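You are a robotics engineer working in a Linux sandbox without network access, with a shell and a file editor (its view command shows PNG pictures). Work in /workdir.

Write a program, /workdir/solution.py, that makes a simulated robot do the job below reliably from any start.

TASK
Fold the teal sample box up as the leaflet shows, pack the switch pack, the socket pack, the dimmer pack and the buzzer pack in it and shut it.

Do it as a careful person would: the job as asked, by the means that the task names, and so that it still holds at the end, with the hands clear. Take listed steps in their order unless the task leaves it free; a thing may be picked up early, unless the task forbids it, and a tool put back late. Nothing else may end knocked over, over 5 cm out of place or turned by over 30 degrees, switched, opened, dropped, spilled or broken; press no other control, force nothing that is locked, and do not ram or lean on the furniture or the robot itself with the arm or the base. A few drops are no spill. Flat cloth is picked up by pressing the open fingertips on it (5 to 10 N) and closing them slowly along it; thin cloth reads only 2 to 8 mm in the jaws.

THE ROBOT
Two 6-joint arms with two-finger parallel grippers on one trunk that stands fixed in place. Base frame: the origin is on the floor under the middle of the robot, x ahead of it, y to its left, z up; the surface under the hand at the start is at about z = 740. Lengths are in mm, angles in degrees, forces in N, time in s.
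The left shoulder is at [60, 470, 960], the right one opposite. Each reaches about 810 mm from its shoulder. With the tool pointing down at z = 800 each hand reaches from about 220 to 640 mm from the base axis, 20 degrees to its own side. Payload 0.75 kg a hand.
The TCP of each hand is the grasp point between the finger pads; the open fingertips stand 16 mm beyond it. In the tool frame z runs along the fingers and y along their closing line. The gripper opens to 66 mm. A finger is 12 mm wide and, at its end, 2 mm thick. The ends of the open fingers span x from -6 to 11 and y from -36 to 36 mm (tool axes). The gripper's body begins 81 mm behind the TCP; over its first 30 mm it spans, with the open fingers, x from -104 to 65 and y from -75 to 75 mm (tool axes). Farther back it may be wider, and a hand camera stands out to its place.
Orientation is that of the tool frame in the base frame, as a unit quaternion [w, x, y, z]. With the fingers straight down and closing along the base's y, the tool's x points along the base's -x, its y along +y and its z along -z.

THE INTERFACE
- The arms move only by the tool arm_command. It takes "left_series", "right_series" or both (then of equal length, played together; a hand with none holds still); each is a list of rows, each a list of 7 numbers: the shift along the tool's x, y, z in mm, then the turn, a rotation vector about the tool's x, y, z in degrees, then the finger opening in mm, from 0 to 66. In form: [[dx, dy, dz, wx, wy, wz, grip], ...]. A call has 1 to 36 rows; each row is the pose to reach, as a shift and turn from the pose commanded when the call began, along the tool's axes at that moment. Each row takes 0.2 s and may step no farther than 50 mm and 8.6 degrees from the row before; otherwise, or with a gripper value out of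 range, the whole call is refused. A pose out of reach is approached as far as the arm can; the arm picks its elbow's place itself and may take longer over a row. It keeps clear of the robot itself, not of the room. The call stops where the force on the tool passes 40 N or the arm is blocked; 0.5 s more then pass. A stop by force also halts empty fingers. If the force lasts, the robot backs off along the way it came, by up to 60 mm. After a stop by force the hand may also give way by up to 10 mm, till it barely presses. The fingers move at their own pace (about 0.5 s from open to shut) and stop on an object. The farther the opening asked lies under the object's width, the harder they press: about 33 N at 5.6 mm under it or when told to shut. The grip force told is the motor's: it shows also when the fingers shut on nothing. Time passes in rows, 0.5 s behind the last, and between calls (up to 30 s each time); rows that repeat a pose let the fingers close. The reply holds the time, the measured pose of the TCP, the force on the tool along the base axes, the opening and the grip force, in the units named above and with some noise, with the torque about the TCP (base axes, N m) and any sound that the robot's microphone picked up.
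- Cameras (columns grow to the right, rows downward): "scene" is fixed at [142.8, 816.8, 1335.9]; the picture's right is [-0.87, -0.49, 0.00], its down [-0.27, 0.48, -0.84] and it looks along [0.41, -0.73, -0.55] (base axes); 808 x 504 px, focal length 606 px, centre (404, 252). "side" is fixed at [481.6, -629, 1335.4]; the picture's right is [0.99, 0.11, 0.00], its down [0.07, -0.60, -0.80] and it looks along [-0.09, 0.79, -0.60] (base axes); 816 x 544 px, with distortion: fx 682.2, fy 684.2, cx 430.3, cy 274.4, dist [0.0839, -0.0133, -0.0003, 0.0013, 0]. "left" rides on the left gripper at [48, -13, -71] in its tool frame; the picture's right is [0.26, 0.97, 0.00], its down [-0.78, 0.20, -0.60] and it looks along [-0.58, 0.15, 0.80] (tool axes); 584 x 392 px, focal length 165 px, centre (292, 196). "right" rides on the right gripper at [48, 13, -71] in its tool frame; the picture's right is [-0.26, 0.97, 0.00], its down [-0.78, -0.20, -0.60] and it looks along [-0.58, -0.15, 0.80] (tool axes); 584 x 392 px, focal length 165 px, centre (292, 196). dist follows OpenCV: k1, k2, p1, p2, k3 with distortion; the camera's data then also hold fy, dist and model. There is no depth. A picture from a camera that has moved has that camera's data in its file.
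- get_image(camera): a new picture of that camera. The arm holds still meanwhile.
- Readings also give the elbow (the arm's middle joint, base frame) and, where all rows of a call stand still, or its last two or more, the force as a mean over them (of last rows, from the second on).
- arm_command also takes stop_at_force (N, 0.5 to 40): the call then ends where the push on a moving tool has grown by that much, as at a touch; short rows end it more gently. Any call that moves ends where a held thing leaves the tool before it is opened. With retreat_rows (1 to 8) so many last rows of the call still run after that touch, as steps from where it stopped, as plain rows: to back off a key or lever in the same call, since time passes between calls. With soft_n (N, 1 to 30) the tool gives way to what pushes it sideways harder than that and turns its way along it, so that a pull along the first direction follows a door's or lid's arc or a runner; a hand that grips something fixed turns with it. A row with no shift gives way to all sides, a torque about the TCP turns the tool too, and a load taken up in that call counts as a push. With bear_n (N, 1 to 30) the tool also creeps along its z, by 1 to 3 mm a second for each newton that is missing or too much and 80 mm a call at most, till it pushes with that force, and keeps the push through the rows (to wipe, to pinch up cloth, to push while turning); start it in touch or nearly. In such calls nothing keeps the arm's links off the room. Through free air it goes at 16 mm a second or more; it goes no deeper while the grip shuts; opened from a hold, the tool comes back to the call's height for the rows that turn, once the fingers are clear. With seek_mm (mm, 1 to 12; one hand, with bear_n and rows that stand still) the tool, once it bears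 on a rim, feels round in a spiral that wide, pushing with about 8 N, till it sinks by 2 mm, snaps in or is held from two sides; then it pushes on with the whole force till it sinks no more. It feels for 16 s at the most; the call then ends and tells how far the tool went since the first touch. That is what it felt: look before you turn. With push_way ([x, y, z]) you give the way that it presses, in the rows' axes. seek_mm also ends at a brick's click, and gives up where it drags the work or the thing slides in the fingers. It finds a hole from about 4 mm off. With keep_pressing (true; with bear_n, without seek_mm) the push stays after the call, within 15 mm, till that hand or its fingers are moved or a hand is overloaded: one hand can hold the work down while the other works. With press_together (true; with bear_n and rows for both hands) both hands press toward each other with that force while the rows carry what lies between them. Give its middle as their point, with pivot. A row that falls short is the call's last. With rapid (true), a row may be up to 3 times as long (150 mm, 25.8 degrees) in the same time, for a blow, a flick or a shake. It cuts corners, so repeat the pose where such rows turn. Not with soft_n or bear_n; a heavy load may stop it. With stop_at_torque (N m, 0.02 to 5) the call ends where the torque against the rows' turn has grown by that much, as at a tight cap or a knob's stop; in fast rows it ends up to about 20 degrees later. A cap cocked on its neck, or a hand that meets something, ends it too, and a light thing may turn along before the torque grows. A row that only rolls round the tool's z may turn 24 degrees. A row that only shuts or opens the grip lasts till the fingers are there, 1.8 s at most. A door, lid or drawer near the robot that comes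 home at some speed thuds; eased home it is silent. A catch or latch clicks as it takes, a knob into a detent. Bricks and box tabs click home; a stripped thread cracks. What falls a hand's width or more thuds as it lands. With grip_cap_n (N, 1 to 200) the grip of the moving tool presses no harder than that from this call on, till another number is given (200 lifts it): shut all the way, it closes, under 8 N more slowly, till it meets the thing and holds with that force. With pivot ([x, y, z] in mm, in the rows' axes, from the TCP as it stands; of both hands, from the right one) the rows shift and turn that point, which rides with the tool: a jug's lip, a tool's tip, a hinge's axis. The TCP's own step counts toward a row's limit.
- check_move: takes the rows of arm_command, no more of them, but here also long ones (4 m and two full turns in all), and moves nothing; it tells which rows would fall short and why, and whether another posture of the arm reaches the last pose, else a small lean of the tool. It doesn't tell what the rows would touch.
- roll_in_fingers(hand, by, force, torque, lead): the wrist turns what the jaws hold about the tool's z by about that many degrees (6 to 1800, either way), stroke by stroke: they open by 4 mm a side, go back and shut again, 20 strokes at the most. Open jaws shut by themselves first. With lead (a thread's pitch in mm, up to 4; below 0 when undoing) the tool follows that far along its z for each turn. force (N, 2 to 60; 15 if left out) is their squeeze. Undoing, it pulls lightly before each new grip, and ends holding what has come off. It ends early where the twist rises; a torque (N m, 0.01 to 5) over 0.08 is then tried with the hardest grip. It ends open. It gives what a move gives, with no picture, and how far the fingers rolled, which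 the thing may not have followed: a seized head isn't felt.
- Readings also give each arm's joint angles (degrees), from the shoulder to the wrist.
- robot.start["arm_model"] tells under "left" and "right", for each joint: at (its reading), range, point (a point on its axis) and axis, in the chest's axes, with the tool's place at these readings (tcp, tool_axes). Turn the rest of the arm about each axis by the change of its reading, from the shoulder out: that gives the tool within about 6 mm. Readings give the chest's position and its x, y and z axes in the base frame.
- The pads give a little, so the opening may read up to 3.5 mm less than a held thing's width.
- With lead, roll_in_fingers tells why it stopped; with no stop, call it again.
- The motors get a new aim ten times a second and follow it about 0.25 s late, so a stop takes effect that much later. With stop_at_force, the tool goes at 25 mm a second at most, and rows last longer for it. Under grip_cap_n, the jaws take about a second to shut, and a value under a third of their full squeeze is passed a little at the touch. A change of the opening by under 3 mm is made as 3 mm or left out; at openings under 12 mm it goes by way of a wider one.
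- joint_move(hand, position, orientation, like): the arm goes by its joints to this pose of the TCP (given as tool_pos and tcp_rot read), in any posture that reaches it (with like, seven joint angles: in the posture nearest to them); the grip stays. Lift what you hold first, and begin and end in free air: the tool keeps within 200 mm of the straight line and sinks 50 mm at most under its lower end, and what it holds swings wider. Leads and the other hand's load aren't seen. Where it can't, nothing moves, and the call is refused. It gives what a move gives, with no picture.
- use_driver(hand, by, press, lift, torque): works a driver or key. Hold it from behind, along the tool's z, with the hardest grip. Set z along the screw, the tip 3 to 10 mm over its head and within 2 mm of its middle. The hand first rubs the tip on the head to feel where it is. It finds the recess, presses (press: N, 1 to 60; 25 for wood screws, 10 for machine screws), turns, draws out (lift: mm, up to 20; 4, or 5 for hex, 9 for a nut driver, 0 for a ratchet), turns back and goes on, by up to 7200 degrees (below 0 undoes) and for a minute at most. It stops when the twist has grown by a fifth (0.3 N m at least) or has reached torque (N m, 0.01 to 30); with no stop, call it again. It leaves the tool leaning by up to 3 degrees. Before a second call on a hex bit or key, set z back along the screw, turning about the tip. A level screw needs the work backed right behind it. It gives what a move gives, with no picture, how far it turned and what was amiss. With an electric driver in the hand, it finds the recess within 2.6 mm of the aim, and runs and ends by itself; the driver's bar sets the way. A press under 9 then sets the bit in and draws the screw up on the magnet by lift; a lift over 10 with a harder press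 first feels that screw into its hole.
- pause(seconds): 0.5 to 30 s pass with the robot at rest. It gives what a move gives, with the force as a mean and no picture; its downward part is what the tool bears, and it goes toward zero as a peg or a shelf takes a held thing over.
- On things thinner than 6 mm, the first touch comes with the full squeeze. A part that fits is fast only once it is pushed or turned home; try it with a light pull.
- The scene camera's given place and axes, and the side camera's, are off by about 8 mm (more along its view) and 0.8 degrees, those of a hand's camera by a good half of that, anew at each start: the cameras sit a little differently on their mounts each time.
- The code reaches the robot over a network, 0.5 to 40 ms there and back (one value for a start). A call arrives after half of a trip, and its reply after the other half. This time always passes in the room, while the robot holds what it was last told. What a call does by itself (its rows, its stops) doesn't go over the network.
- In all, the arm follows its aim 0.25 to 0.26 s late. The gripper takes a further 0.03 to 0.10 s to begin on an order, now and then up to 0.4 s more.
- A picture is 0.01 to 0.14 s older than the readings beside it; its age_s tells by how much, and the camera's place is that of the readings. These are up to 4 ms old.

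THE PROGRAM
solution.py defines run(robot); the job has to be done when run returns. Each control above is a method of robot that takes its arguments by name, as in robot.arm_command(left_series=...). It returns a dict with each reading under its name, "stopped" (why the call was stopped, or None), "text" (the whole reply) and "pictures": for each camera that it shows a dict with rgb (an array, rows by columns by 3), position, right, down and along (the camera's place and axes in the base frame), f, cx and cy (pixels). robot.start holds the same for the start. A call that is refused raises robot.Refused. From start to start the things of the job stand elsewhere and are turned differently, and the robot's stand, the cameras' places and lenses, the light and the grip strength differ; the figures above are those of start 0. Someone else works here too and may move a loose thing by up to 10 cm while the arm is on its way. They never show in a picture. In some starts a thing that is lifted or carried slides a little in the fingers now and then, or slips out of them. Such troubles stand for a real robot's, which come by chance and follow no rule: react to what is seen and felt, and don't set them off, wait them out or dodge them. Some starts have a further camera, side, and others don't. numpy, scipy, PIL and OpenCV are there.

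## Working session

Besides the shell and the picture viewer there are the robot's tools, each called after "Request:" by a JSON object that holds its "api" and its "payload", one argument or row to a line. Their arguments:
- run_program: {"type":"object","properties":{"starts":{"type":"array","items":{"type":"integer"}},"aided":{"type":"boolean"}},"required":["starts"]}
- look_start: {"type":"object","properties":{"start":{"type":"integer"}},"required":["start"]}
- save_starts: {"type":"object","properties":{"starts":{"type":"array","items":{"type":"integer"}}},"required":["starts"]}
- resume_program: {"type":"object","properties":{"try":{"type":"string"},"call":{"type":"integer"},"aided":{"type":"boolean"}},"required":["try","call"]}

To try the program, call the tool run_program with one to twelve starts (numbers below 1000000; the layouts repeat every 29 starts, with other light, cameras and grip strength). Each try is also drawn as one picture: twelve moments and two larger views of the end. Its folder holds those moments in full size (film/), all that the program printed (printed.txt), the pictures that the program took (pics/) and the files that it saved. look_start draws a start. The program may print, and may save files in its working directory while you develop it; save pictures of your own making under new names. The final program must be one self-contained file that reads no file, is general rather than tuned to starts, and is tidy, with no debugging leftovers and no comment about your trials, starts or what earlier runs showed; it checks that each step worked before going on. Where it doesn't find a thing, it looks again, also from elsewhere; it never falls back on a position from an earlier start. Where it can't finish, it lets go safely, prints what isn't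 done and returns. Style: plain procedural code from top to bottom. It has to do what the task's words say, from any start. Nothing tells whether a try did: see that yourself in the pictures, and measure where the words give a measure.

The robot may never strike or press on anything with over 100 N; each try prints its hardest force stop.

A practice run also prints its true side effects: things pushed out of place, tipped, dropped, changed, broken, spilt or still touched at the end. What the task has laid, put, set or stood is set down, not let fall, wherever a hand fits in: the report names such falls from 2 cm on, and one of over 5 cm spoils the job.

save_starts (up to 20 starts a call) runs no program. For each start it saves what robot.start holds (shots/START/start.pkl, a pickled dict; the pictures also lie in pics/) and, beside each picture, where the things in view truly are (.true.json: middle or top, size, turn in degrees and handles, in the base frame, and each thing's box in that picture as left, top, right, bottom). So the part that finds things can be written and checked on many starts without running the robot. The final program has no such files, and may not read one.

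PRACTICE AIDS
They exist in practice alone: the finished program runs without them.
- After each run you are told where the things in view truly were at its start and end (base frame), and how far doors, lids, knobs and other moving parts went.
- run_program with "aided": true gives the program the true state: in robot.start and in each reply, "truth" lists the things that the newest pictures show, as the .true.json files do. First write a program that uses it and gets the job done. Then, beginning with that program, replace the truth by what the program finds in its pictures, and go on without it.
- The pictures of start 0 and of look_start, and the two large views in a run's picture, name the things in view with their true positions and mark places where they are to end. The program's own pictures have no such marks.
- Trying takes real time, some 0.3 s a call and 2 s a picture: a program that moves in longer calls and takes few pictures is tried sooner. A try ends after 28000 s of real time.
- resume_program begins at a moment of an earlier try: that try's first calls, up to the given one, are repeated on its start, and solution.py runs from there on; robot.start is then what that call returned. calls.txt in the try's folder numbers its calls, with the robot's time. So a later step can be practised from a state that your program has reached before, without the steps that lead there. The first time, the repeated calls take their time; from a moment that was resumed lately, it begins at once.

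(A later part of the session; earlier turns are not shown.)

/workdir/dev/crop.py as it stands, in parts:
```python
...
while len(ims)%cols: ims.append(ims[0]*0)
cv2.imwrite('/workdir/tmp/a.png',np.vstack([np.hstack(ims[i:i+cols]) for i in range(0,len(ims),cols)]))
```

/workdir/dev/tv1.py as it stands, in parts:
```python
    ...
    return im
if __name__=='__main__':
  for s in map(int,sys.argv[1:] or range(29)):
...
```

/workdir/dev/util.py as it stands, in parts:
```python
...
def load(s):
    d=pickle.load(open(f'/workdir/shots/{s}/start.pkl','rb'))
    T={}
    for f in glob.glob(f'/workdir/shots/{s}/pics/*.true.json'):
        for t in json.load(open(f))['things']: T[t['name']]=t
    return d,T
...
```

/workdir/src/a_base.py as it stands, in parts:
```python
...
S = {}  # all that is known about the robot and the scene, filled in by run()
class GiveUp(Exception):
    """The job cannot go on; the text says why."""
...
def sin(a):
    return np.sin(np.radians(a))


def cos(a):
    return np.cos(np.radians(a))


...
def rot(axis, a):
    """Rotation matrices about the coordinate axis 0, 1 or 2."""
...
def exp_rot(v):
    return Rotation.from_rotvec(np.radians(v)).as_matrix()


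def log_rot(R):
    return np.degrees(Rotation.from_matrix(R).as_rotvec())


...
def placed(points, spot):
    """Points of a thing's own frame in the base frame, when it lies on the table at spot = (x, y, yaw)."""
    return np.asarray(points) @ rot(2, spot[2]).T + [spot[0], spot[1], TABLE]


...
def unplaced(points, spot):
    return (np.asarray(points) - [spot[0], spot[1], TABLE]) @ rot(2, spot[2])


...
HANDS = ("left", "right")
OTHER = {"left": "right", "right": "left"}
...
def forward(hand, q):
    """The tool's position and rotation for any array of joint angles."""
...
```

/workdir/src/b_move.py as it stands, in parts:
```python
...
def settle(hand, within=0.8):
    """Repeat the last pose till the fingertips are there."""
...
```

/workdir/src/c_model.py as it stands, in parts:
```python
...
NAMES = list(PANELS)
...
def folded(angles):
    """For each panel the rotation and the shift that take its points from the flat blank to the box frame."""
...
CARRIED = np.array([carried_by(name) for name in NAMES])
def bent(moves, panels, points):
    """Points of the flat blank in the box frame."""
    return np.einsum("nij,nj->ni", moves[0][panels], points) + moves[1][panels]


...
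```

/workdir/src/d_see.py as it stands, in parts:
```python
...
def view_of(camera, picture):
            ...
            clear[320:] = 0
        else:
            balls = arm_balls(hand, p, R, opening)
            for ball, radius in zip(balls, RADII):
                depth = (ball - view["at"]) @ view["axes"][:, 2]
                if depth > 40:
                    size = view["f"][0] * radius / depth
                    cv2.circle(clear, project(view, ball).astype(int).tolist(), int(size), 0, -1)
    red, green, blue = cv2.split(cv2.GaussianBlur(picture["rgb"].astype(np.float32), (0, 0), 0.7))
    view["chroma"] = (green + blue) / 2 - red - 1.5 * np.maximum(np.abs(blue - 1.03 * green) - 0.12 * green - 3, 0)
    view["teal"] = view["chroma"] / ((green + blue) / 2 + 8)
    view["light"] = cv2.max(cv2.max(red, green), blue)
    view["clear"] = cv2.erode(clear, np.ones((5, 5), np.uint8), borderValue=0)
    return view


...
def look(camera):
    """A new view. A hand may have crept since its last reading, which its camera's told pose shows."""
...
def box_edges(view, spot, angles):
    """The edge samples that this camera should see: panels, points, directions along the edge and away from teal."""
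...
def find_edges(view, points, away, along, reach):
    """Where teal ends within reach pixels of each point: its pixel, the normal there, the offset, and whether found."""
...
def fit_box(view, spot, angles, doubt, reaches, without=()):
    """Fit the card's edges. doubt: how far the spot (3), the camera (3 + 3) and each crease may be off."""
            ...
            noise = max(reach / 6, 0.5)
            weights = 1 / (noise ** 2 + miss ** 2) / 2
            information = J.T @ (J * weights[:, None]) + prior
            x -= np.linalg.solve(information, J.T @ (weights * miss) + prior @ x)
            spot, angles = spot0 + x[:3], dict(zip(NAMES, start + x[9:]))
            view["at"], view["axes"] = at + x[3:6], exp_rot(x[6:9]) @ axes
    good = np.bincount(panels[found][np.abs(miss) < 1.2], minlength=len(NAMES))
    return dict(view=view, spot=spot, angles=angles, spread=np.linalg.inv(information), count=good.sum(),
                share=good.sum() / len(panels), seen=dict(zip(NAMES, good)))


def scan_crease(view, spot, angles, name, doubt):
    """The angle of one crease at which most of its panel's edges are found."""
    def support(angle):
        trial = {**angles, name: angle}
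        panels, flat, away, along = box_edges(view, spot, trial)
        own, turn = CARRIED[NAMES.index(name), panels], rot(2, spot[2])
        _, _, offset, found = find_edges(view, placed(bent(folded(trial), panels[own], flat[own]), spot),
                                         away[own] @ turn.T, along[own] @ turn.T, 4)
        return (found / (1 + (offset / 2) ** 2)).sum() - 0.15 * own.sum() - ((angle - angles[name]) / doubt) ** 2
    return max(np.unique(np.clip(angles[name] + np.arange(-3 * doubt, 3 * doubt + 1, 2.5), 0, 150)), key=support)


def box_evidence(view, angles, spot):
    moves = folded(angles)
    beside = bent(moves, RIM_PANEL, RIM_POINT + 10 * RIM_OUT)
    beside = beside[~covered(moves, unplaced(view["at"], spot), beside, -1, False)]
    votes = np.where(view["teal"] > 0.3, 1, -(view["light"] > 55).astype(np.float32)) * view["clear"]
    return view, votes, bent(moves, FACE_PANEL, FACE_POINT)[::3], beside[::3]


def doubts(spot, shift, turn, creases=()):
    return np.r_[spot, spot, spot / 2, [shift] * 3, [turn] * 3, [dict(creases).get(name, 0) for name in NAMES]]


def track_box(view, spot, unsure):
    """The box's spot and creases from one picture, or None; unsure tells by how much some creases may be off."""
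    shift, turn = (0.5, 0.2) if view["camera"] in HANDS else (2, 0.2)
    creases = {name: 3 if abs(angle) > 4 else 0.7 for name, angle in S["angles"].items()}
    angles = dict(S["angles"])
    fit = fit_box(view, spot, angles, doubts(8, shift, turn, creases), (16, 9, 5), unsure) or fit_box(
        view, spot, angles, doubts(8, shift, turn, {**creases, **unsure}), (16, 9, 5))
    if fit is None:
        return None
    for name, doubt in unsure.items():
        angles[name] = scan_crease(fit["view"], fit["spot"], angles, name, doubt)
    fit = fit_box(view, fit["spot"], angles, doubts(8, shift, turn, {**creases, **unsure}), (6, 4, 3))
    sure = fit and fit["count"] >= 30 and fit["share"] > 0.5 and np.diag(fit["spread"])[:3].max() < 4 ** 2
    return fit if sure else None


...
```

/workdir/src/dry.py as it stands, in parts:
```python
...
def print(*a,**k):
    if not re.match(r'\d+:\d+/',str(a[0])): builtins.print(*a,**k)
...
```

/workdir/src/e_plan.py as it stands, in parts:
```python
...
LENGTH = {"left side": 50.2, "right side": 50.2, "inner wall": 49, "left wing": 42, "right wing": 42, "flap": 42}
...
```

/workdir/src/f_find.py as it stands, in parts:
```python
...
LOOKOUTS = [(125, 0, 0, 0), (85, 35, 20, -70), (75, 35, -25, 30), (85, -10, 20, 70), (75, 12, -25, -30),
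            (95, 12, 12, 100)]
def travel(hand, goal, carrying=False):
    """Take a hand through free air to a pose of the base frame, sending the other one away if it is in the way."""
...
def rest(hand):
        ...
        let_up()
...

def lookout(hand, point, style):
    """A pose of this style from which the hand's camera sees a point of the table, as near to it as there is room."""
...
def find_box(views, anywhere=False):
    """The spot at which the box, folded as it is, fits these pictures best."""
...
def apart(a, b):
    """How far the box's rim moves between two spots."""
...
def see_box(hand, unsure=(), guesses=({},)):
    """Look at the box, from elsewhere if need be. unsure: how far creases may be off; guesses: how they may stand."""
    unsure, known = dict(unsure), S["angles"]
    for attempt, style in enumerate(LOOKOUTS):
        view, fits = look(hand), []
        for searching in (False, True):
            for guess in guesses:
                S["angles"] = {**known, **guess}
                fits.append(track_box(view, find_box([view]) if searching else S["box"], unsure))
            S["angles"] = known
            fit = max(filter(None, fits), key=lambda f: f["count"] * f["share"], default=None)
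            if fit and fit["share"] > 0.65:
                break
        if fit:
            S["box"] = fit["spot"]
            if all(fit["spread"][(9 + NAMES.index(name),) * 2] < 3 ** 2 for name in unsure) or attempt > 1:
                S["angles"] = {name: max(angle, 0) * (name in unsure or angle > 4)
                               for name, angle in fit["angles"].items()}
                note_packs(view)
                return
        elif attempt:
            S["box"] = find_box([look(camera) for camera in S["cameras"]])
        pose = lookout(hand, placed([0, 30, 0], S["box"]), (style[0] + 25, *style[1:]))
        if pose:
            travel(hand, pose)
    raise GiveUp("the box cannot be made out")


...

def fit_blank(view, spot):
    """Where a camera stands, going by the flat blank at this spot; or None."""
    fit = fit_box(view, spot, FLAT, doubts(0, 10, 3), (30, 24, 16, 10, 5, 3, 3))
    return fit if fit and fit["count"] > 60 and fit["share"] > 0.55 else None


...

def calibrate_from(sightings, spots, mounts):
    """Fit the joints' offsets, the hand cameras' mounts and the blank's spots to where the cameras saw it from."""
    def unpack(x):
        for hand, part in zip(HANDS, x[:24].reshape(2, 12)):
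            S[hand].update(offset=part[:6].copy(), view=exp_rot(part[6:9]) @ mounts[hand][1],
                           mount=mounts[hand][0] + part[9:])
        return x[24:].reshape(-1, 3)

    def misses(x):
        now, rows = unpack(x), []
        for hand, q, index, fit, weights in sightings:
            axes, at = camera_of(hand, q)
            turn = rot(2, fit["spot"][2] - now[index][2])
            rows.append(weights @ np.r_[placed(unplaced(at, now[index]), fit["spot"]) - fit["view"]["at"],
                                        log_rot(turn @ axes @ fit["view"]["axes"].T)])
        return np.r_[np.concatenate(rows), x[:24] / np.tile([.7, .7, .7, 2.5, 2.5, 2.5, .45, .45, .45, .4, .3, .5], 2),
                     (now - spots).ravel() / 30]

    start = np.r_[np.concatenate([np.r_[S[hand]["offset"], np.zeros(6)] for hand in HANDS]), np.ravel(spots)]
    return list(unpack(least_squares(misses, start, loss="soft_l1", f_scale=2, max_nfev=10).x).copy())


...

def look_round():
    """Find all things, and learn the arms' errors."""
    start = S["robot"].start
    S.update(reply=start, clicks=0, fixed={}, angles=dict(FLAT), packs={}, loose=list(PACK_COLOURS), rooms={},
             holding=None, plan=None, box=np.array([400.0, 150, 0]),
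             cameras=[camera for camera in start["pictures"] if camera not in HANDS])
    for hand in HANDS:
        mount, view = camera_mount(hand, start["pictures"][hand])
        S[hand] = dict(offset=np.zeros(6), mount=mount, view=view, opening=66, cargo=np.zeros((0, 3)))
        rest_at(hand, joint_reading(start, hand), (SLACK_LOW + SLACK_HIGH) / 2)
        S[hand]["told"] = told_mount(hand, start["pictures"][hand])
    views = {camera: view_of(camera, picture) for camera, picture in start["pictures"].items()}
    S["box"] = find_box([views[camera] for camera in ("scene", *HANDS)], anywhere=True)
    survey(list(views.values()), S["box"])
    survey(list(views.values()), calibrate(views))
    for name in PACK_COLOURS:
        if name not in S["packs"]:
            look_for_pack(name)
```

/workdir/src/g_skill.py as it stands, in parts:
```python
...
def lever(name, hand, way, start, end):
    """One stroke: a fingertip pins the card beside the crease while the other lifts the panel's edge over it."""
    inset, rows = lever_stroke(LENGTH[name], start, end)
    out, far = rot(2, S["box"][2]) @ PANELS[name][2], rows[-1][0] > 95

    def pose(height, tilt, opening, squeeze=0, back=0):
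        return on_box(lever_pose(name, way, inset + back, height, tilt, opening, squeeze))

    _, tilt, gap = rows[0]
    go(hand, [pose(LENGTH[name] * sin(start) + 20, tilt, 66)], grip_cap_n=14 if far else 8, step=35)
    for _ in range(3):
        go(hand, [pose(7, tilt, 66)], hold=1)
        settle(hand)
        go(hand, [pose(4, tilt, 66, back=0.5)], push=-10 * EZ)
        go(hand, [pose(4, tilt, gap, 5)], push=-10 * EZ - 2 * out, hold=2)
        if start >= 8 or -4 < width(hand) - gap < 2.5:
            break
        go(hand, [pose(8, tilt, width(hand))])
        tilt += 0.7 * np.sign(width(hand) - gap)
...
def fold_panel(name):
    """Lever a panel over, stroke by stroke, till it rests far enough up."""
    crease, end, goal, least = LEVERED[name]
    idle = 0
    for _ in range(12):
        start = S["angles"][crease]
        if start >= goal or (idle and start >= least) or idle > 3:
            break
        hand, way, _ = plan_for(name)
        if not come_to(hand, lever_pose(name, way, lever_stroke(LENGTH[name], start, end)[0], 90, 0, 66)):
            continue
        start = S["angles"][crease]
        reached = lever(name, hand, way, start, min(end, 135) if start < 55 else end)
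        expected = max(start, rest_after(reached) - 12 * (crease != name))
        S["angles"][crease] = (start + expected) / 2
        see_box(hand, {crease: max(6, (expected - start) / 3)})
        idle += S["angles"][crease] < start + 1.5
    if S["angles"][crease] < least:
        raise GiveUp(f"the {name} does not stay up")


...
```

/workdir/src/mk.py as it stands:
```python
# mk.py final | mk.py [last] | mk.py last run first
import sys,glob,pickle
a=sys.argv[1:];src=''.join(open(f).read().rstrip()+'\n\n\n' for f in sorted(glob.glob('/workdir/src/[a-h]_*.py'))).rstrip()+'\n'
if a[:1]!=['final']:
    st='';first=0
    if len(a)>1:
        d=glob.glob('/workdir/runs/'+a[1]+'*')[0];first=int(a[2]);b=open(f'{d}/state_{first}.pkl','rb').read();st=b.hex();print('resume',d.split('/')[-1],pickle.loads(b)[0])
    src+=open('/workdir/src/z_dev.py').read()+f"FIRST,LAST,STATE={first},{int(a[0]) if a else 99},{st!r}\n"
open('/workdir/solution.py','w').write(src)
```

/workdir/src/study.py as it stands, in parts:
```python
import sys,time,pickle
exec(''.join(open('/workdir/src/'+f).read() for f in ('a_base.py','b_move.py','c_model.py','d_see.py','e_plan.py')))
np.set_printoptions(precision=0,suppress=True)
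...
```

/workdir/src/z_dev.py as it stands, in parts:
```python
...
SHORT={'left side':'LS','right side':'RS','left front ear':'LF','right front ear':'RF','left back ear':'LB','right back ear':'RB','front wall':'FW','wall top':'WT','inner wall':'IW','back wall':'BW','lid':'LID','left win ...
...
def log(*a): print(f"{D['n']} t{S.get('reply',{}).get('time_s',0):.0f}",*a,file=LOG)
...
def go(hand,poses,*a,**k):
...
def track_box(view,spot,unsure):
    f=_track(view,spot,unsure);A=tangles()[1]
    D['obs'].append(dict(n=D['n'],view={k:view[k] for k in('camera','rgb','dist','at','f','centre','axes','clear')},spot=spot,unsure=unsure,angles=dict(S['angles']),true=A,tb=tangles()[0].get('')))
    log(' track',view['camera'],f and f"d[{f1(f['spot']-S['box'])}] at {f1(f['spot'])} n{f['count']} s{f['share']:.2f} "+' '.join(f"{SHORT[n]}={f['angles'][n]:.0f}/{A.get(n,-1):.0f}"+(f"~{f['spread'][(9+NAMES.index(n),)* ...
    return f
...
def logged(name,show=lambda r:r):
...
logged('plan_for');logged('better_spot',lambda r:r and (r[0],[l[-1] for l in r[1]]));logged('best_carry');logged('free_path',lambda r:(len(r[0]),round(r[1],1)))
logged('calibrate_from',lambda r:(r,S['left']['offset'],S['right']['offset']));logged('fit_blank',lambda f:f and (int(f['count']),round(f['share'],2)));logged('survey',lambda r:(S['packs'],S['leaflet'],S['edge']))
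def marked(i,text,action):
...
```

Request:
{"api": "run_program", "payload": {
  "starts": [16,6],
  "aided": true
}}

```text
start 16: the program ran to its end; ended at 184 s after 103 calls; force stops 1, the hardest at 40 N; side effects: none; picture: runs/049_start16/film.png
truly, at the start (base frame, mm): teal sample box middle [423.0, 178.0, 741.0], turned 14.0 degrees; switch pack middle [312.0, -122.0, 755.0], turned -141.0 degrees; teal sample box inside top [422.0, 179.0, 743.0], turned 14.0 degrees; socket pack middle [529.0, -322.0, 755.0], turned -31.0 degrees; dimmer pack middle [405.0, -119.0, 755.0], turned 99.0 degrees; buzzer pack middle [434.0, -339.0, 755.0], turned 89.0 degrees; teal sample box left front ear middle [340.0, 59.0, 741.0], turned to -0.0 degrees (shut 90.0, open 0.0); teal sample box left side middle [317.0, 151.0, 741.0], turned to -0.0 degrees (shut 90.0, open 0.0); teal sample box front wall middle [446.0, 86.0, 741.0], turned to -0.0 degrees (shut 90.0, open 0.0); teal sample box left back ear middle [294.0, 242.0, 741.0], turned to 0.0 degrees (shut 90.0, open 0.0); teal sample box wall top middle [453.0, 59.0, 741.0], turned to -0.0 degrees (shut 90.0, open 0.0); teal sample box inner wall middle [460.0, 32.0, 741.0], turned to -0.0 degrees (shut 90.0, open 0.0); teal sample box back wall middle [399.0, 269.0, 741.0], turned to -0.0 degrees (shut 90.0, open 0.0); teal sample box left lid wing middle [282.0, 334.0, 741.0], turned to 0.0 degrees (shut 90.0, open 0.0); teal sample box right front ear middle [552.0, 113.0, 741.0], turned to -0.0 degrees (shut 90.0, open 0.0); teal sample box right side middle [528.0, 205.0, 741.0], turned to -0.0 degrees (shut 90.0, open 0.0)
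truly, at the end (base frame, mm): teal sample box middle [508.0, 223.0, 742.0], turned 27.0 degrees; switch pack middle [312.0, -122.0, 755.0], turned -141.0 degrees; teal sample box inside top [507.0, 224.0, 743.0], turned 27.0 degrees; socket pack middle [529.0, -322.0, 755.0], turned -31.0 degrees; dimmer pack middle [405.0, -119.0, 755.0], turned 99.0 degrees; buzzer pack middle [434.0, -339.0, 755.0], turned 89.0 degrees; teal sample box left lid wing middle [335.0, 343.0, 742.0], turned to 0.6 degrees (shut 90.0, open 0.0); teal sample box left back ear middle [381.0, 263.0, 764.0], turned to -1.2 degrees (shut 90.0, open 0.0); teal sample box lid middle [424.0, 386.0, 742.0], turned to -0.0 degrees (shut 90.0, open 0.0); teal sample box lid flap middle [385.0, 461.0, 742.0], turned to 0.1 degrees (shut 90.0, open 0.0); teal sample box back wall middle [464.0, 307.0, 742.0], turned to 0.0 degrees (shut 90.0, open 0.0); teal sample box left side middle [425.0, 180.0, 765.0], turned to 68.1 degrees (shut 90.0, open 0.0); teal sample box right lid wing middle [510.0, 433.0, 742.0], turned to 0.0 degrees (shut 90.0, open 0.0); teal sample box right back ear middle [562.0, 356.0, 742.0], turned to 0.1 degrees (shut 90.0, open 0.0); teal sample box left front ear middle [468.0, 95.0, 764.0], turned to -1.2 degrees (shut 90.0, open 0.0); teal sample box right side middle [605.0, 273.0, 742.0], turned to 0.1 degrees (shut 90.0, open 0.0)
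truly, parts that move: teal sample box left front ear turns from 90 (shut) to 0 (open) degrees: -0 at the start, -1.8 to -0 on the way, -1.2 at the end; teal sample box left side turns from 90 (shut) to 0 (open) degrees: -0 at the start, -0 to 135.5 on the way, 68.1 at the end; teal sample box front wall turns from 90 (shut) to 0 (open) degrees: -0 at the start, -0 to -0 on the way, 0 at the end; teal sample box left back ear turns from 90 (shut) to 0 (open) degrees: 0 at the start, -1.8 to 0 on the way, -1.2 at the end; teal sample box wall top turns from 90 (shut) to 0 (open) degrees: -0 at the start, -0 to -0 on the way, 0 at the end; teal sample box inner wall turns from 90 (shut) to 0 (open) degrees: -0 at the start, -0 to -0 on the way, 0 at the end; teal sample box back wall turns from 90 (shut) to 0 (open) degrees: -0 at the start, -0 to -0 on the way, 0 at the end; teal sample box left lid wing turns from 90 (shut) to 0 (open) degrees: 0 at the start, 0 to 0.6 on the way, 0.6 at the end
0:28/71s Stopped: the left side does not stay up. Not done: fold the sides up; turn the left front ear in; turn the right front ear in; turn the left back ear in; turn the right back ear in.
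cpu 10 LS=68 RS=0 LF=-1 LB=-1 RB=0 BW=0 LID=-0 LW=1 RW=0 FL=0

start 6: the program ran to its end; ended at 349 s after 224 calls; force stops 1, the hardest at 41 N; side effects: none; picture: runs/049_start6/film.png
truly, at the start (base frame, mm): teal sample box middle [391.0, 158.0, 741.0], turned -6.0 degrees; switch pack middle [304.0, -107.0, 755.0], turned -132.0 degrees; teal sample box inside top [391.0, 160.0, 743.0], turned -6.0 degrees; socket pack middle [544.0, -120.0, 755.0], turned -177.0 degrees; dimmer pack middle [444.0, -75.0, 755.0], turned 42.0 degrees; buzzer pack middle [485.0, -195.0, 755.0], turned -10.0 degrees; teal sample box left side middle [283.0, 170.0, 741.0], turned to -0.0 degrees (shut 90.0, open 0.0); teal sample box left front ear middle [272.0, 76.0, 741.0], turned to -0.0 degrees (shut 90.0, open 0.0); teal sample box front wall middle [381.0, 65.0, 741.0], turned to -0.0 degrees (shut 90.0, open 0.0); teal sample box inner wall middle [375.0, 9.0, 741.0], turned to -0.0 degrees (shut 90.0, open 0.0); teal sample box left back ear middle [293.0, 264.0, 741.0], turned to 0.0 degrees (shut 90.0, open 0.0); teal sample box wall top middle [378.0, 36.0, 741.0], turned to -0.0 degrees (shut 90.0, open 0.0); teal sample box back wall middle [401.0, 252.0, 741.0], turned to -0.0 degrees (shut 90.0, open 0.0); teal sample box right side middle [500.0, 146.0, 741.0], turned to -0.0 degrees (shut 90.0, open 0.0); teal sample box right front ear middle [489.0, 52.0, 741.0], turned to -0.0 degrees (shut 90.0, open 0.0); teal sample box left lid wing middle [314.0, 354.0, 741.0], turned to 0.0 degrees (shut 90.0, open 0.0)
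truly, at the end (base frame, mm): teal sample box middle [355.0, 184.0, 742.0], turned -16.0 degrees; switch pack middle [304.0, -107.0, 755.0], turned -132.0 degrees; teal sample box inside top [356.0, 185.0, 743.0], turned -16.0 degrees; socket pack middle [544.0, -120.0, 755.0], turned -177.0 degrees; dimmer pack middle [444.0, -75.0, 755.0], turned 42.0 degrees; buzzer pack middle [485.0, -195.0, 755.0], turned -10.0 degrees; teal sample box left back ear middle [278.0, 304.0, 751.0], turned to -0.1 degrees (shut 90.0, open 0.0); teal sample box left lid wing middle [312.0, 390.0, 742.0], turned to 0.7 degrees (shut 90.0, open 0.0); teal sample box back wall middle [381.0, 274.0, 742.0], turned to 0.0 degrees (shut 90.0, open 0.0); teal sample box lid middle [406.0, 360.0, 742.0], turned to 0.0 degrees (shut 90.0, open 0.0); teal sample box left side middle [252.0, 214.0, 751.0], turned to 23.1 degrees (shut 90.0, open 0.0); teal sample box right back ear middle [469.0, 249.0, 766.0], turned to -2.8 degrees (shut 90.0, open 0.0); teal sample box lid flap middle [429.0, 441.0, 742.0], turned to -0.0 degrees (shut 90.0, open 0.0); teal sample box right lid wing middle [501.0, 336.0, 742.0], turned to 0.6 degrees (shut 90.0, open 0.0); teal sample box right side middle [441.0, 159.0, 766.0], turned to 76.8 degrees (shut 90.0, open 0.0); teal sample box left front ear middle [226.0, 122.0, 751.0], turned to -0.2 degrees (shut 90.0, open 0.0)
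truly, parts that move: teal sample box left side turns from 90 (shut) to 0 (open) degrees: -0 at the start, -0 to 136 on the way, 23.1 at the end; teal sample box left front ear turns from 90 (shut) to 0 (open) degrees: -0 at the start, -2.7 to -0 on the way, -0.2 at the end; teal sample box front wall turns from 90 (shut) to 0 (open) degrees: -0 at the start, -0 to 0.1 on the way, -0 at the end; teal sample box inner wall turns from 90 (shut) to 0 (open) degrees: -0 at the start, -0 to -0 on the way, 0 at the end; teal sample box left back ear turns from 90 (shut) to 0 (open) degrees: 0 at the start, -2.7 to 0 on the way, -0.1 at the end; teal sample box wall top turns from 90 (shut) to 0 (open) degrees: -0 at the start, -0 to -0 on the way, -0 at the end; teal sample box back wall turns from 90 (shut) to 0 (open) degrees: -0 at the start, -0 to 1.1 on the way, 0 at the end; teal sample box right side turns from 90 (shut) to 0 (open) degrees: -0 at the start, -0 to 143.3 on the way, 76.8 at the end
0:28/71s 1:152/254s Stopped: the left front ear does not stay in. Not done: turn the left front ear in; turn the right front ear in; turn the left back ear in; turn the right back ear in.
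cpu 16 LS=23 RS=77 LF=-0 LB=-0 RB=-3 BW=0 LID=0 LW=1 RW=1 FL=-0
```

```bash
cd /workdir/runs; grep -v "free_path\|crept" 049_start16/log.txt | sed -n '/STEP 1/,$p' | cut -c1-150 | sed 's/ swi:.*//' | head -64; grep -c crept 049_start16/log.txt; grep crept 049_start16/log.txt | head -3; grep "calibrate_from\|survey" 049_start16/log.txt | tail -2 | cut -c1-330;  grep -o "fit_blank.*" 049_start16/log.txt | sed 's/np.float64//;s/fit_blank//;s/ 0..s//' | tr '\n' ' '
```

```text
28 t71 STEP 1 fold the sides up
28 t71  plan_for left side ('left', (1, 0), None) 0.0s
29 t74 travel:1258 l +[-72 3 89] -[-138 3 89] e3.2 w65.9 F17 |  
30 t74  track left d[-4.5 7.8 0.3] at 434.9 175.8 14.8 n105 s0.91 
31 t76 lever:1639 l +[-71 -0 22] -[-137 -1 19] e1.8 w65.9 F7 |  
32 t77 lever:1641 l +[-71 0 7] -[-137 0 5] e0.6 w65.9 F6 |  
33 t77 lever:1643 l +[-72 3 0] -[-138 3 -2] e5.0 w65.9 F20 |  
34 t78 lever:1644 l +[-72 3 1] -[-134 3 -2] e4.8 w61.9 F18 |  
35 t82 lever:1650 l +[-71 6 1] -[-114 6 37] e7.3 w55.8 F31 | LS=53 
36 t84 lever:1654 l +[-72 5 1] -[-122 4 28] e5.3 w57.2 F20 | LS=23 
37 t87 lever:1657 l +[-72 -1 88] -[-138 -1 87] e2.7 w65.9 F9 | 423 178 y14 z2 t0 
38 t87  track left d[0.2 -0.6 -0.0] at 435.1 175.2 14.7 n103 s0.90 LS=23/23~1.1
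38 t87  plan_for left side ('left', (1, 0), None) 0.0s
39 t88 lever:1639 l +[-67 0 40] -[-133 -0 40] e0.7 w65.9 F6 |  
40 t89 lever:1641 l +[-69 0 6] -[-134 0 5] e1.7 w65.9 F5 |  
41 t90 settle:322 l +[-67 1 5] -[-133 1 6] e2.1 w65.9 F10 |  
42 t90 settle:322 l +[-68 -0 7] -[-133 -0 7] e0.3 w65.9 F12 |  
43 t91 lever:1643 l +[-69 3 0] -[-135 2 1] e4.7 w65.9 F14 | 423 178 y14 z1 t0 
44 t92 lever:1644 l +[-70 3 1] -[-129 3 1] e4.8 w58.7 F15 |  
45 t96 lever:1650 l +[-70 6 1] -[-106 6 32] e7.7 w47.2 F32 | LS=78 
46 t98 lever:1654 l +[-70 4 1] -[-124 3 18] e4.9 w56.9 F18 | LS=42 
47 t100 lever:1657 l +[-67 -1 90] -[-133 -1 90] e1.2 w65.9 F10 | 423 178 y14 z2 t0 LS=37 
48 t100  track left d[0.0 -0.2 0.0] at 435.1 175.0 14.8 n107 s0.90 LS=37/37~0.8
48 t100  plan_for left side ('left', (1, 0), None) 0.0s
49 t101 lever:1639 l +[-61 -1 50] -[-127 -1 50] e1.1 w65.9 F6 |  
50 t102 lever:1641 l +[-61 -0 8] -[-127 -0 8] e1.1 w65.9 F6 |  
51 t103 settle:322 l +[-60 0 7] -[-126 -0 7] e0.8 w65.9 F7 |  
52 t104 lever:1643 l +[-62 4 1] -[-128 4 1] e5.2 w65.5 F17 | 423 178 y14 z1 t0 
53 t105 lever:1644 l +[-63 4 1] -[-120 5 1] e5.7 w56.5 F13 | LS=41 
54 t110 lever:1650 l +[-64 8 1] -[-74 8 9] e9.4 w12.6 F32 | LS=136 LF=-2 LB=-2 
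55 t112 lever:1654 l +[-64 6 1] -[-103 6 22] e7.4 w44.3 F18 | 423 177 y14 z1 t0 LS=82 
56 t115 lever:1657 l +[-62 1 91] -[-127 2 91] e2.0 w65.5 F9 | 423 177 y14 z2 t0 LS=68 
57 t115  track left d[0.1 -0.2 -0.1] at 435.3 174.8 14.7 n109 s0.87 LS=68/68~0.6
57 t115  plan_for left side ('left', (1, 0), None) 0.0s
58 t116 lever:1639 l +[-40 2 68] -[-105 2 68] e2.9 w65.5 F15 |  
59 t118 lever:1641 l +[-37 1 6] -[-103 1 6] e1.5 w65.5 F7 | 448 184 y15 z2 t0 LS=52 
60 t118 settle:322 l +[-38 1 5] -[-104 1 5] e2.5 w65.5 F18 |  
61 t119 settle:322 l +[-38 1 7] -[-104 1 7] e0.8 w65.5 F15 |  
62 t120 settle:322 l +[-38 -0 8] -[-104 -0 8] e0.9 w65.5 F9 |  
63 t120 lever:1643 l +[-39 3 0] -[-104 2 1] e4.4 w65.2 F19 | 448 184 y15 z1 t0 
64 t122 lever:1644 l +[-39 3 1] -[-95 3 0] e4.7 w55.4 F13 | 447 184 y15 z1 t0 
65 t126 lever:1650 l +[-41 6 1] -[-60 6 17] e8.5 w24.8 F33 | 448 184 y15 z1 t0 LS=113 
66 t129 lever:1654 l +[-40 3 1] -[-98 2 14] e4.7 w59.0 F18 | LS=68 
67 t131 lever:1657 l +[-37 1 91] -[-103 0 91] e1.2 w65.9 F9 | 448 184 y15 z2 t0 
68 t131  track left None
68 t131  track left d[24.9 7.5 0.7] at 460.2 182.3 15.4 n106 s0.85 LS=68/68~0.6
68 t131  plan_for left side ('left', (1, 0), None) 0.0s
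69 t132 lever:1639 l +[-38 0 68] -[-104 -0 68] e1.2 w65.9 F14 |  
70 t134 lever:1641 l +[-38 0 8] -[-104 1 8] e0.9 w65.9 F7 | 472 194 y17 z2 t0 LS=52 
71 t134 settle:322 l +[-37 -1 6] -[-103 -0 6] e1.7 w65.9 F16 |  
72 t135 settle:322 l +[-38 -1 5] -[-104 -1 5] e1.8 w65.9 F18 |  
73 t136 settle:322 l +[-39 -0 7] -[-105 0 7] e0.5 w65.9 F18 |  
74 t136 lever:1643 l +[-40 4 1] -[-106 4 1] e5.9 w65.5 F14 | 472 194 y17 z1 t0 
75 t138 lever:1644 l +[-41 5 0] -[-96 5 0] e6.2 w55.1 F15 |  
76 t142 lever:1650 l +[-44 8 0] -[-62 8 16] e10.4 w23.8 F28 | LS=111 
77 t145 lever:1654 l +[-42 4 1] -[-99 3 15] e5.5 w58.3 F18 | 473 193 y17 z1 t0 LS=68 
78 t147 lever:1657 l +[-40 1 90] -[-106 0 90] e2.2 w65.9 F9 | 473 193 y17 z2 t0 
79 t147  track left d[23.0 10.4 1.8] at 483.2 192.7 17.2 n58 s0.57 LS=70/68~1.6
79 t147  track left d[25.0 10.3 2.3] at 485.2 192.5 17.7 n101 s0.85 LS=68/68~0.6
79 t147  plan_for left side ('left', (1, 0), None) 0.0s
80 t148 lever:1639 l +[-39 -2 68] -[-105 -2 69] e2.9 w65.9 F16 |  
81 t150 lever:1641 l +[-36 2 6] -[-102 2 6] e2.4 w65.9 F7 | 489 214 y25 z2 t0 LS=52 
82 t151 settle:322 l +[-40 1 6] -[-105 1 6] e2.3 w65.9 F16 |  
83 t151 settle:322 l +[-37 0 7] -[-103 0 7] e0.8 w65.9 F16 |  
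9
22 t57  crept 0.3 0.9 -0.1
24 t61  crept 0.6 0.5 0.2
28 t71  crept 0.6 0.9 0.3
28 t71  calibrate_from ([array([434.2, 171.9,  14.5]), array([420.9, 178.5,  14.6]), array([419.3, 189.2,  14.4]), array([421.7, 177.8,  14.6]), array([438.3, 175. ,  15.3]), array([442.7, 166.1,  15. ]), array([434.3, 178.7,  14.8]), array([439.5, 168. ,  14.5])], array([-1.8,  1.4, -2.3,  2.5,  0.3, -4.1]), array([ 0.9,  0.5, 
28 t71  survey ({'switch pack': array([ 325.5, -128.6,   38.9]), 'socket pack': array([ 543.4, -328.3,  149.2]), 'dimmer pack': array([ 419.2, -124.1,   98. ]), 'buzzer pack': array([ 449.4, -345.2,   87.6])}, array([676. , 183.2,  -4.1]), array([260. ,   4.5,   1. ])) 0.9s
 (268, (0.95))  None  (207, (0.92))  (259, (0.83))  (207, (0.92))  None  (153, (0.84))  (89, (0.82))  (134, (0.74))  (162, (0.87))  (185, (0.92))  (157, (0.92))  (141, (0.87))  (90, (0.76))  (92, (0.84))  (116, (0.79))  (76, (0.84))  (99, (0.77))  (268, (0.95))  None  (207, (0.92))  (259, (0.83)) 
```

```bash
cd /workdir/runs; cat > ../src/lg.sh <<'E'
#!/bin/bash
# lg.sh run from to [extra filter]
awk -v a=$2 -v b=$3 '$1+0>=a && $1+0<=b' /workdir/runs/$1*/log.txt | grep -v "free_path\|crept\|settle:${4:+\|$4}" | sed 's/np.float64//g;s/ 0\.[0-9]s$//;s/ t[0-9]* / /;s/  */ /g;s/ | *$//' | cut -c1-${W:-150}
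E
chmod +x ../src/lg.sh; ../src/lg.sh 049_start6 29 224 "lever:16[345][1349] \|lever:1654\|lever:1657\|plan_for" | head -90
```

```text
30 travel:1258 l +[-138 46 92] -[-72 46 92] e2.7 w65.9 F14
31 track left d[-0.3 -0.6 0.1] at 394.3 153.9 -6.3 n105 s0.94 
37 lever:1650 l +[-110 47 36] -[-72 47 3] e4.2 w51.2 F13 | 397 157 y-6 z1 t0 LS=20 
40 track left d[5.4 -1.7 -0.1] at 399.8 152.2 -6.4 n107 s0.92 LS=21/20~1.8
48 lever:1650 l +[-107 49 35] -[-70 48 3] e4.0 w49.0 F35 | LS=73 
51 track left d[1.0 -0.6 -0.1] at 400.7 151.6 -6.5 n96 s0.89 LS=36/35~1.3
59 lever:1650 l +[-75 49 11] -[-65 49 3] e5.0 w12.8 F35 | 398 156 y-6 z1 t0 LS=133 
62 track left d[1.9 -0.8 0.1] at 402.6 150.8 -6.4 n94 s0.93 LS=68/69~0.9
70 lever:1650 l +[-65 50 20] -[-45 50 2] e8.1 w26.9 F39 | LS=136 LF=-3 LB=-3 
73 track left d[7.8 -2.2 0.0] at 410.4 148.7 -6.4 n104 s0.95 LS=73/73~0.8
81 lever:1650 l +[-60 48 20] -[-39 48 2] e5.7 w27.2 F36 | 401 156 y-8 z1 t0 LS=24 BW=0 
84 track left d[-6.0 2.9 -1.9] at 404.4 151.5 -8.3 n73 s0.69 LS=75/24~2.3
92 lever:1650 l +[-61 48 22] -[-37 48 2] e5.2 w31.0 F36 | LS=22 
95 track left d[-0.8 -0.4 -0.6] at 403.6 151.1 -8.9 n74 s0.69 LS=75/22~2.2
96 travel:1258 l +[136 3 86] -[71 3 86] e5.3 w65.9 F26
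97 track left d[-0.5 2.5 -0.0] at 403.1 153.6 -9.0 n66 s1.00 LS=75/22
102 lever:1647 l +[136 -0 4] -[71 -0 7] e1.1 w65.9 F20 | 397 156 y-9 z2 t0 
109 lever:1650 l +[113 1 39] -[72 1 4] e1.6 w54.6 F17 | RS=52 
112 track left d[-4.4 1.9 0.2] at 398.7 155.4 -8.8 n63 s1.00 LS=75/22 RS=23/22~2.3
118 lever:1650 l +[105 1 36] -[68 0 4] e1.1 w48.6 F18 | RS=80 
121 track left d[-4.2 2.6 -0.2] at 394.5 158.0 -9.0 n63 s0.98 LS=75/23 RS=40/39~1.6
128 lever:1650 l +[72 0 14] -[60 0 4] e0.9 w15.4 F18 | RS=140 RF=-6 RB=-6 
131 track left d[-1.8 -0.6 -0.1] at 392.6 157.5 -9.0 n65 s0.93 LS=81/23 RS=73/72~0.7
138 lever:1650 l +[57 1 23] -[33 1 4] e2.3 w30.7 F21 | RS=143 RF=-18 RB=-18 
141 track left d[-5.3 3.1 -0.1] at 387.4 160.6 -9.1 n66 s0.81 LS=78/23 RS=77/77~0.7 RF=-1/-5 RB=-0/-4
149 lever:1650 l +[54 2 22] -[28 2 3] e4.6 w31.8 F20 | RS=110 
152 track left None
152 track left d[-29.4 20.8 -7.1] at 357.9 181.3 -16.2 n50 s0.78 LS=81/23 RS=77/77~0.7
152 STEP 2 turn the left front ear in
153 travel:1258 r +[58 -154 84] -[58 -154 84] e3.8 w0.0 F16
154 track right d[9.7 -2.6 -3.0] at 367.6 178.7 -19.3 n50 s0.76 LS=84/23
155 hold_down:1606 r +[54 -151 15] -[54 -151 15] e5.0 w0.0 F12
157 hold_down:1609 r +[54 -158 6] -[54 -158 6] e4.3 w0.0 F18
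158 travel:1258 l +[-65 -110 98] -[-101 -110 98] e6.4 w36.2 F7
159 track left d[-10.3 1.4 3.5] at 357.4 180.1 -15.8 n49 s0.68 LS=89/23
160 fold_ear:1703 l +[-66 -109 76] -[-103 -109 76] e3.9 w36.2 F8
161 pinch:1480 l +[-66 -108 28] -[-102 -108 28] e1.8 w36.2 F7
165 pinch:1482 l +[-84 -109 28] -[-84 -109 28] e2.4 w0.0 F5
166 fold_ear:1710 l +[-66 -107 96] -[-101 -107 96] e1.6 w35.5 F9
167 track left d[-0.2 -0.1 -0.1] at 357.1 180.0 -15.9 n43 s0.63 LS=89/23 LF=0/-0~8.0
167 track left None
168 travel:1258 l +[14 60 150] -[-13 1 150] e0.8 w65.4 F9
169 track left d[1.5 1.0 -0.3] at 358.6 180.9 -16.2 n93 s0.73 LS=89/23 LF=11/-0~2.5
170 travel:1258 l +[-61 -101 92] -[-96 -107 92] e3.3 w35.5 F7
171 track left d[-2.2 -0.4 0.5] at 356.4 180.5 -15.8 n33 s0.52 LS=89/23 LF=11/-0
171 track left None
172 fold_ear:1703 l +[-59 -104 72] -[-94 -110 72] e0.8 w35.5 F6
173 pinch:1480 l +[-62 -105 27] -[-97 -112 27] e2.3 w35.5 F8
175 pinch:1482 l +[-78 -108 27] -[-78 -108 27] e0.7 w0.0 F9
176 fold_ear:1710 l +[-58 -104 97] -[-94 -111 97] e1.1 w36.2 F9
177 track left d[0.9 -0.3 -0.2] at 357.4 180.1 -16.0 n40 s0.59 LS=89/23 LF=11/-0~8.0
177 track left None
178 travel:1258 l +[13 62 150] -[-15 2 150] e2.0 w65.9 F10
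179 track left d[1.3 0.9 -0.3] at 358.7 181.0 -16.3 n92 s0.70 LS=90/23 LF=11/-0~2.7
180 travel:1258 l +[-60 -105 92] -[-95 -112 92] e1.9 w36.0 F7
181 track left d[-1.7 -1.0 0.2] at 357.0 180.0 -16.1 n34 s0.53 LS=90/23 LF=11/-0
181 track left None
182 fold_ear:1703 l +[-60 -105 71] -[-95 -112 71] e1.6 w36.0 F6
183 pinch:1480 l +[-61 -105 28] -[-96 -111 28] e2.0 w36.0 F8
185 pinch:1482 l +[-79 -104 26] -[-79 -104 26] e3.3 w0.0 F9
186 fold_ear:1710 l +[-58 -102 97] -[-94 -109 97] e2.1 w36.5 F9
187 track left d[0.3 0.3 0.0] at 357.3 180.3 -16.0 n36 s0.55 LS=90/23 LF=11/-0~8.0
187 track left None
188 travel:1258 l +[14 60 151] -[-13 -0 151] e0.8 w65.9 F10
189 track left d[1.5 0.4 -0.2] at 358.8 180.7 -16.2 n92 s0.71 LS=91/23 LF=10/-0~2.7
190 travel:1258 l +[-59 -104 94] -[-95 -111 94] e2.1 w36.0 F7
191 track left d[-1.6 -0.9 0.2] at 357.2 179.7 -16.1 n35 s0.54 LS=91/23 LF=10/-0
191 track left None
192 fold_ear:1703 l +[-59 -104 72] -[-94 -110 72] e0.6 w36.0 F8
193 pinch:1480 l +[-61 -102 26] -[-96 -109 26] e2.5 w36.0 F6
197 pinch:1482 l +[-77 -107 26] -[-77 -107 26] e1.3 w0.0 F13
198 fold_ear:1710 l +[-59 -105 98] -[-94 -112 98] e2.2 w36.0 F9
199 track left d[0.0 0.4 0.1] at 357.2 180.1 -16.0 n42 s0.61 LS=91/23 LF=11/-0~8.0
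199 track left None
200 travel:1258 l +[14 60 148] -[-13 -0 148] e1.6 w65.9 F9
201 track left d[1.3 0.3 -0.3] at 358.5 180.4 -16.2 n93 s0.70 LS=92/23 LF=9/-0~2.6
202 travel:1258 l +[-60 -105 92] -[-95 -111 92] e1.4 w36.0 F7
203 track left d[-1.4 -0.4 0.3] at 357.2 180.0 -16.0 n38 s0.57 LS=92/23 LF=9/-0
203 track left None
204 fold_ear:1703 l +[-60 -106 73] -[-95 -112 73] e2.2 w36.0 F7
205 pinch:1480 l +[-60 -104 27] -[-95 -110 27] e0.5 w36.0 F7
206 pinch:1482 l +[-79 -107 27] -[-79 -107 27] e1.2 w0.0 F14
207 fold_ear:1710 l +[-62 -103 95] -[-98 -109 95] e3.0 w36.0 F10
208 track left d[-0.0 -0.0 0.0] at 357.2 179.9 -16.0 n38 s0.56 LS=92/23 LF=10/-0~8.0
208 track left None
209 travel:1258 l +[13 59 150] -[-15 -0 150] e0.9 w65.9 F9
210 track left d[1.1 -0.2 -0.2] at 358.2 179.8 -16.2 n108 s0.62 LS=98/23 LF=4/-0~0.5
210 track left d[1.1 -0.2 -0.2] at 358.2 179.8 -16.2 n109 s0.62 LS=98/23 LF=4/-0~0.5
211 travel:1258 l +[-65 -106 92] -[-101 -108 92] e1.4 w36.0 F7
212 track left d[-1.4 0.2 0.2] at 356.8 180.0 -16.0 n42 s0.58 LS=98/23 LF=4/-0
```

```bash
cd /workdir/src; python3 - <<'E'
s=open('f_find.py').read()
a=s.index('def calibrate_from');b=s.index('def look_round')
s=s[:a]+'''def arm_errors(sightings, moved_at):
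    """Fit the joints' offsets, the hand cameras' mounts and the blank's spot before and from a sighting on."""
    def misses(x):
        rows = [x[:24] / np.tile([.7, .7, .7, 2.5, 2.5, 2.5, .45, .45, .45, .4, .3, .5], 2), (x - start)[24:] / 60]
        for k, (hand, q, fit, weights) in enumerate(sightings):
            own, spot = x[:24].reshape(2, 12)[HANDS.index(hand)], x[27:] if k >= moved_at else x[24:27]
            p, R = forward(hand, q + own[:6])
            at = placed(unplaced(p + R @ (S[hand]["mount"] + own[9:]), spot), fit["spot"])
            axes = rot(2, fit["spot"][2] - spot[2]) @ R @ exp_rot(own[6:9]) @ S[hand]["view"]
            rows.append(weights @ np.r_[at - fit["view"]["at"], log_rot(axes @ fit["view"]["axes"].T)])
        return np.concatenate(rows)

    start = np.r_[np.zeros(24), sightings[0][2]["spot"], sightings[-1][2]["spot"]]
    rough = least_squares(misses, start, max_nfev=4).x
    return least_squares(misses, rough, loss="soft_l1", f_scale=2, max_nfev=8)


def calibrate(first_views):
    """Look at the flat blank in many postures, to learn where the hands truly are. Gives the blank's first spot."""
    sightings = []
    for hand, style in [(hand, None) for hand in HANDS] + list(itertools.product(HANDS[::-1], LOOKOUTS)):
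        if style:
            rest(OTHER[hand])
            pose = lookout(hand, placed([0, 30, 0], S["box"]), style)
            if pose is None:
                continue
            travel(hand, pose)
        view = look(hand) if style else first_views[hand]
        fit = fit_blank(view, find_box([view]))
        if fit:
            spread = fit["spread"][3:9, 3:9] * 0.25 + np.diag([.25, .25, .25, .05, .05, .05]) ** 2
            sightings.append((hand, S[hand]["read"], fit, np.linalg.cholesky(np.linalg.inv(spread)).T))
            S["box"] = fit["spot"]
    if min(sum(seen[0] == hand for seen in sightings) for hand in HANDS) < 2:
        raise GiveUp("the flat box cannot be made out")
    errors = arm_errors(sightings, 0)
    first, splits = errors.x[27:], range(1, len(sightings)) if np.abs(errors.fun).max() > 6 else []
    for split in (arm_errors(sightings, k) for k in splits):
        if split.cost + 15 < errors.cost and apart(split.x[24:27], split.x[27:]) > 8:
            errors, first = split, split.x[24:27]
    for hand, own in zip(HANDS, errors.x[:24].reshape(2, 12)):
        S[hand].update(offset=own[:6], view=exp_rot(own[6:9]) @ S[hand]["view"], mount=S[hand]["mount"] + own[9:])
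    S["box"] = errors.x[27:]
    return first


'''+s[b:]
s=s.replace('''{name: max(angle, 0) * (name in unsure or angle > 4)
                               for name, angle in fit["angles"].items()}''','''{name: angle * (name in unsure or abs(angle) > 3) for name, angle in fit["angles"].items()}''')
open('f_find.py','w').write(s)

s=open('d_see.py').read()
a=s.index('def scan_crease');b=s.index('def box_evidence')
s=s[:a]+'''def scan_crease(view, spot, angles, name, doubt):
    """The angle of one crease at which most of its panel's edges are found, if not by far then near the one given."""
    def support(angle):
        trial = {**angles, name: angle}
        panels, flat, away, along = box_edges(view, spot, trial)
        own, turn = CARRIED[NAMES.index(name), panels], rot(2, spot[2])
        _, _, offset, found = find_edges(view, placed(bent(folded(trial), panels[own], flat[own]), spot),
                                         away[own] @ turn.T, along[own] @ turn.T, 4)
        surprise = min(((angle - angles[name]) / doubt) ** 2, 7)
        return (found / (1 + (offset / 2) ** 2)).sum() - 0.2 * own.sum() - surprise
    return max(np.r_[angles[name] + np.arange(-15, 16, 2.5), 0:121:4].clip(0, 150), key=support)


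'''+s[b:]
s=s.replace('''share=good.sum() / len(panels), seen=dict(zip(NAMES, good)))''','''share=good.sum() / len(panels), lost=[
                    name for i, name in enumerate(NAMES) if i and good[i] < 0.2 * (panels == i).sum() - 1.5])''')
a=s.index('    for name, doubt in unsure.items():');b=s.index('    sure = fit and')
s=s[:a]+'''    for name in NAMES:
        if name in unsure or name in fit["lost"]:
            angles[name] = scan_crease(fit["view"], fit["spot"], angles, name, unsure.get(name, 3))
    fit = fit_box(view, fit["spot"], angles, doubts(8, shift, turn, {**creases, **unsure}), (6, 4, 3))
'''+s[b:]
open('d_see.py','w').write(s)

s=open('g_skill.py').read()
s=s.replace('''    go(hand, [pose(LENGTH[name] * sin(start) + 20, tilt, 66)], grip_cap_n=14 if far else 8, step=35)
''','''    edge, wide = LENGTH[name] * sin(start), 66 - 6 - LENGTH[name] * cos(start) - 1.5 * sin(start) - inset
    go(hand, [pose(edge + 14, tilt, 66, back=min(wide, 0) * (start > 20))], grip_cap_n=14 if far else 8, step=35)
    if start > 20:
        settle(hand, 1.5)
        go(hand, [pose(edge - 8, tilt, 66, back=min(wide, 0))])
''').replace('''        start = S["angles"][crease]
        reached''','''        start = max(S["angles"][crease], 0)
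        reached''').replace("(idle and start >= least)","(idle > 1 and start >= least)")
open('g_skill.py','w').write(s)
s=open('z_dev.py').read()
s=s.replace("logged('calibrate_from',lambda r:(r,S['left']['offset'],S['right']['offset']))","logged('arm_errors',lambda r:(round(r.cost),np.abs(r.fun).max().round(1),r.x[24:],r.x[:6],r.x[12:18]))")
s=s.replace("for n in SHORT if n in unsure or abs(f['angles'][n]-A.get(n,f['angles'][n]))>3))","for n in SHORT if n in unsure or abs(f['angles'][n]-A.get(n,f['angles'][n]))>4))")
open('z_dev.py','w').write(s)
E
cat > rv.py <<'E'
# rv.py run [n...] : re-run the tracking on logged pictures; draws to tmp/a.png when calls are given
import sys,glob,pickle,time
exec(''.join(open(f).read() for f in sorted(glob.glob('/workdir/src/[a-e]_*.py'))))
np.set_printoptions(precision=1,suppress=True,linewidth=170)
exec([l for l in open('/workdir/src/z_dev.py') if l.startswith('SHORT')][0])
def unpack(o):
    v=dict(o['view']);v['rgb']=cv2.imdecode(v['rgb'],-1);v['clear']=cv2.imdecode(v['clear'],-1)
    src=open('/workdir/src/d_see.py').read();a=src.index('    red, green, blue = cv2.split');b=src.index('    view["clear"] = cv2.erode')
    exec('if 1:\n'+src[a:b],globals(),dict(view=v,picture=v));return v
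def draw(view,spot,angles):
    im=np.ascontiguousarray((255*(view['rgb']/255.)**.75).astype(np.uint8));im[view['clear']==0]//=2
    P,f,a,l=box_edges(view,spot,angles);t=rot(2,spot[2]);px,n,o,fo=find_edges(view,placed(bent(folded(angles),P,f),spot),a@t.T,l@t.T,3)
    for p,k,oo in zip(px,fo,o): cv2.circle(im,p.round().astype(int).tolist(),1,(255,255,0) if k and abs(oo)<1.2 else (255,0,0),-1)
    return im
if __name__=='__main__':
  O=pickle.load(open(glob.glob('/workdir/runs/'+sys.argv[1]+'*/obs.pkl')[0],'rb'));want=list(map(int,sys.argv[2:]));done=set();ims=[]
  for o in O:
    if o['n'] in done or (want and o['n'] not in want): continue
    done.add(o['n']);v=unpack(o);S['angles']=o['angles'];t=time.time();f=track_box(v,o['spot'],o['unsure']);A=o['true']
    print(o['n'],f and f"{f['spot']} n{f['count']} s{f['share']:.2f} "+' '.join(f"{SHORT[n]}={f['angles'][n]:.0f}/{A.get(n,-1):.0f}" for n in SHORT if n in o['unsure'] or abs(f['angles'][n]-A.get(n,f['angles'][n]))>4),f and [SHORT[n] for n in f['lost']],f'{time.time()-t:.1f}s')
    if want: im=draw(f['view'],f['spot'],f['angles']) if f else draw(v,o['spot'],o['angles']);cv2.putText(im,str(o['n']),(4,16),0,.5,(255,255,0),1);ims.append(im[:330])
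  if ims:
    if len(ims)%2 and len(ims)>1: ims.append(ims[0]*0)
    cv2.imwrite('/workdir/tmp/a.png',(np.vstack([np.hstack(ims[i:i+2]) for i in range(0,len(ims),2)]))[...,::-1])
E
python3 rv.py 049_start6 73 84 95 97 141 159 169 210; python3 mk.py 7
```

```text
73 [410.5 148.6  -6.4] n103 s0.94 LS=73/73 [] 0.4s
84 [404.9 151.3  -8.3] n112 s0.93 LS=24/24 [] 0.3s
95 [404.2 151.3  -8.8] n115 s0.94 LS=21/22 [] 0.3s
97 [403.1 153.6  -9. ] n66 s1.00 LS=75/22 [] 0.0s
141 [387.4 160.6  -9.1] n66 s0.81 LS=78/23 RS=77/77 RB=-0/-4 [] 0.3s
159 [357.4 180.1 -15.8] n49 s0.68 LS=89/23 [] 0.3s
169 [358.6 180.8 -16.2] n105 s0.95 LF=0/-0 [] 0.5s
210 [358.8 180.5 -16.2] n103 s0.92 LS=11/23 LF=6/-0 [] 0.5s
```

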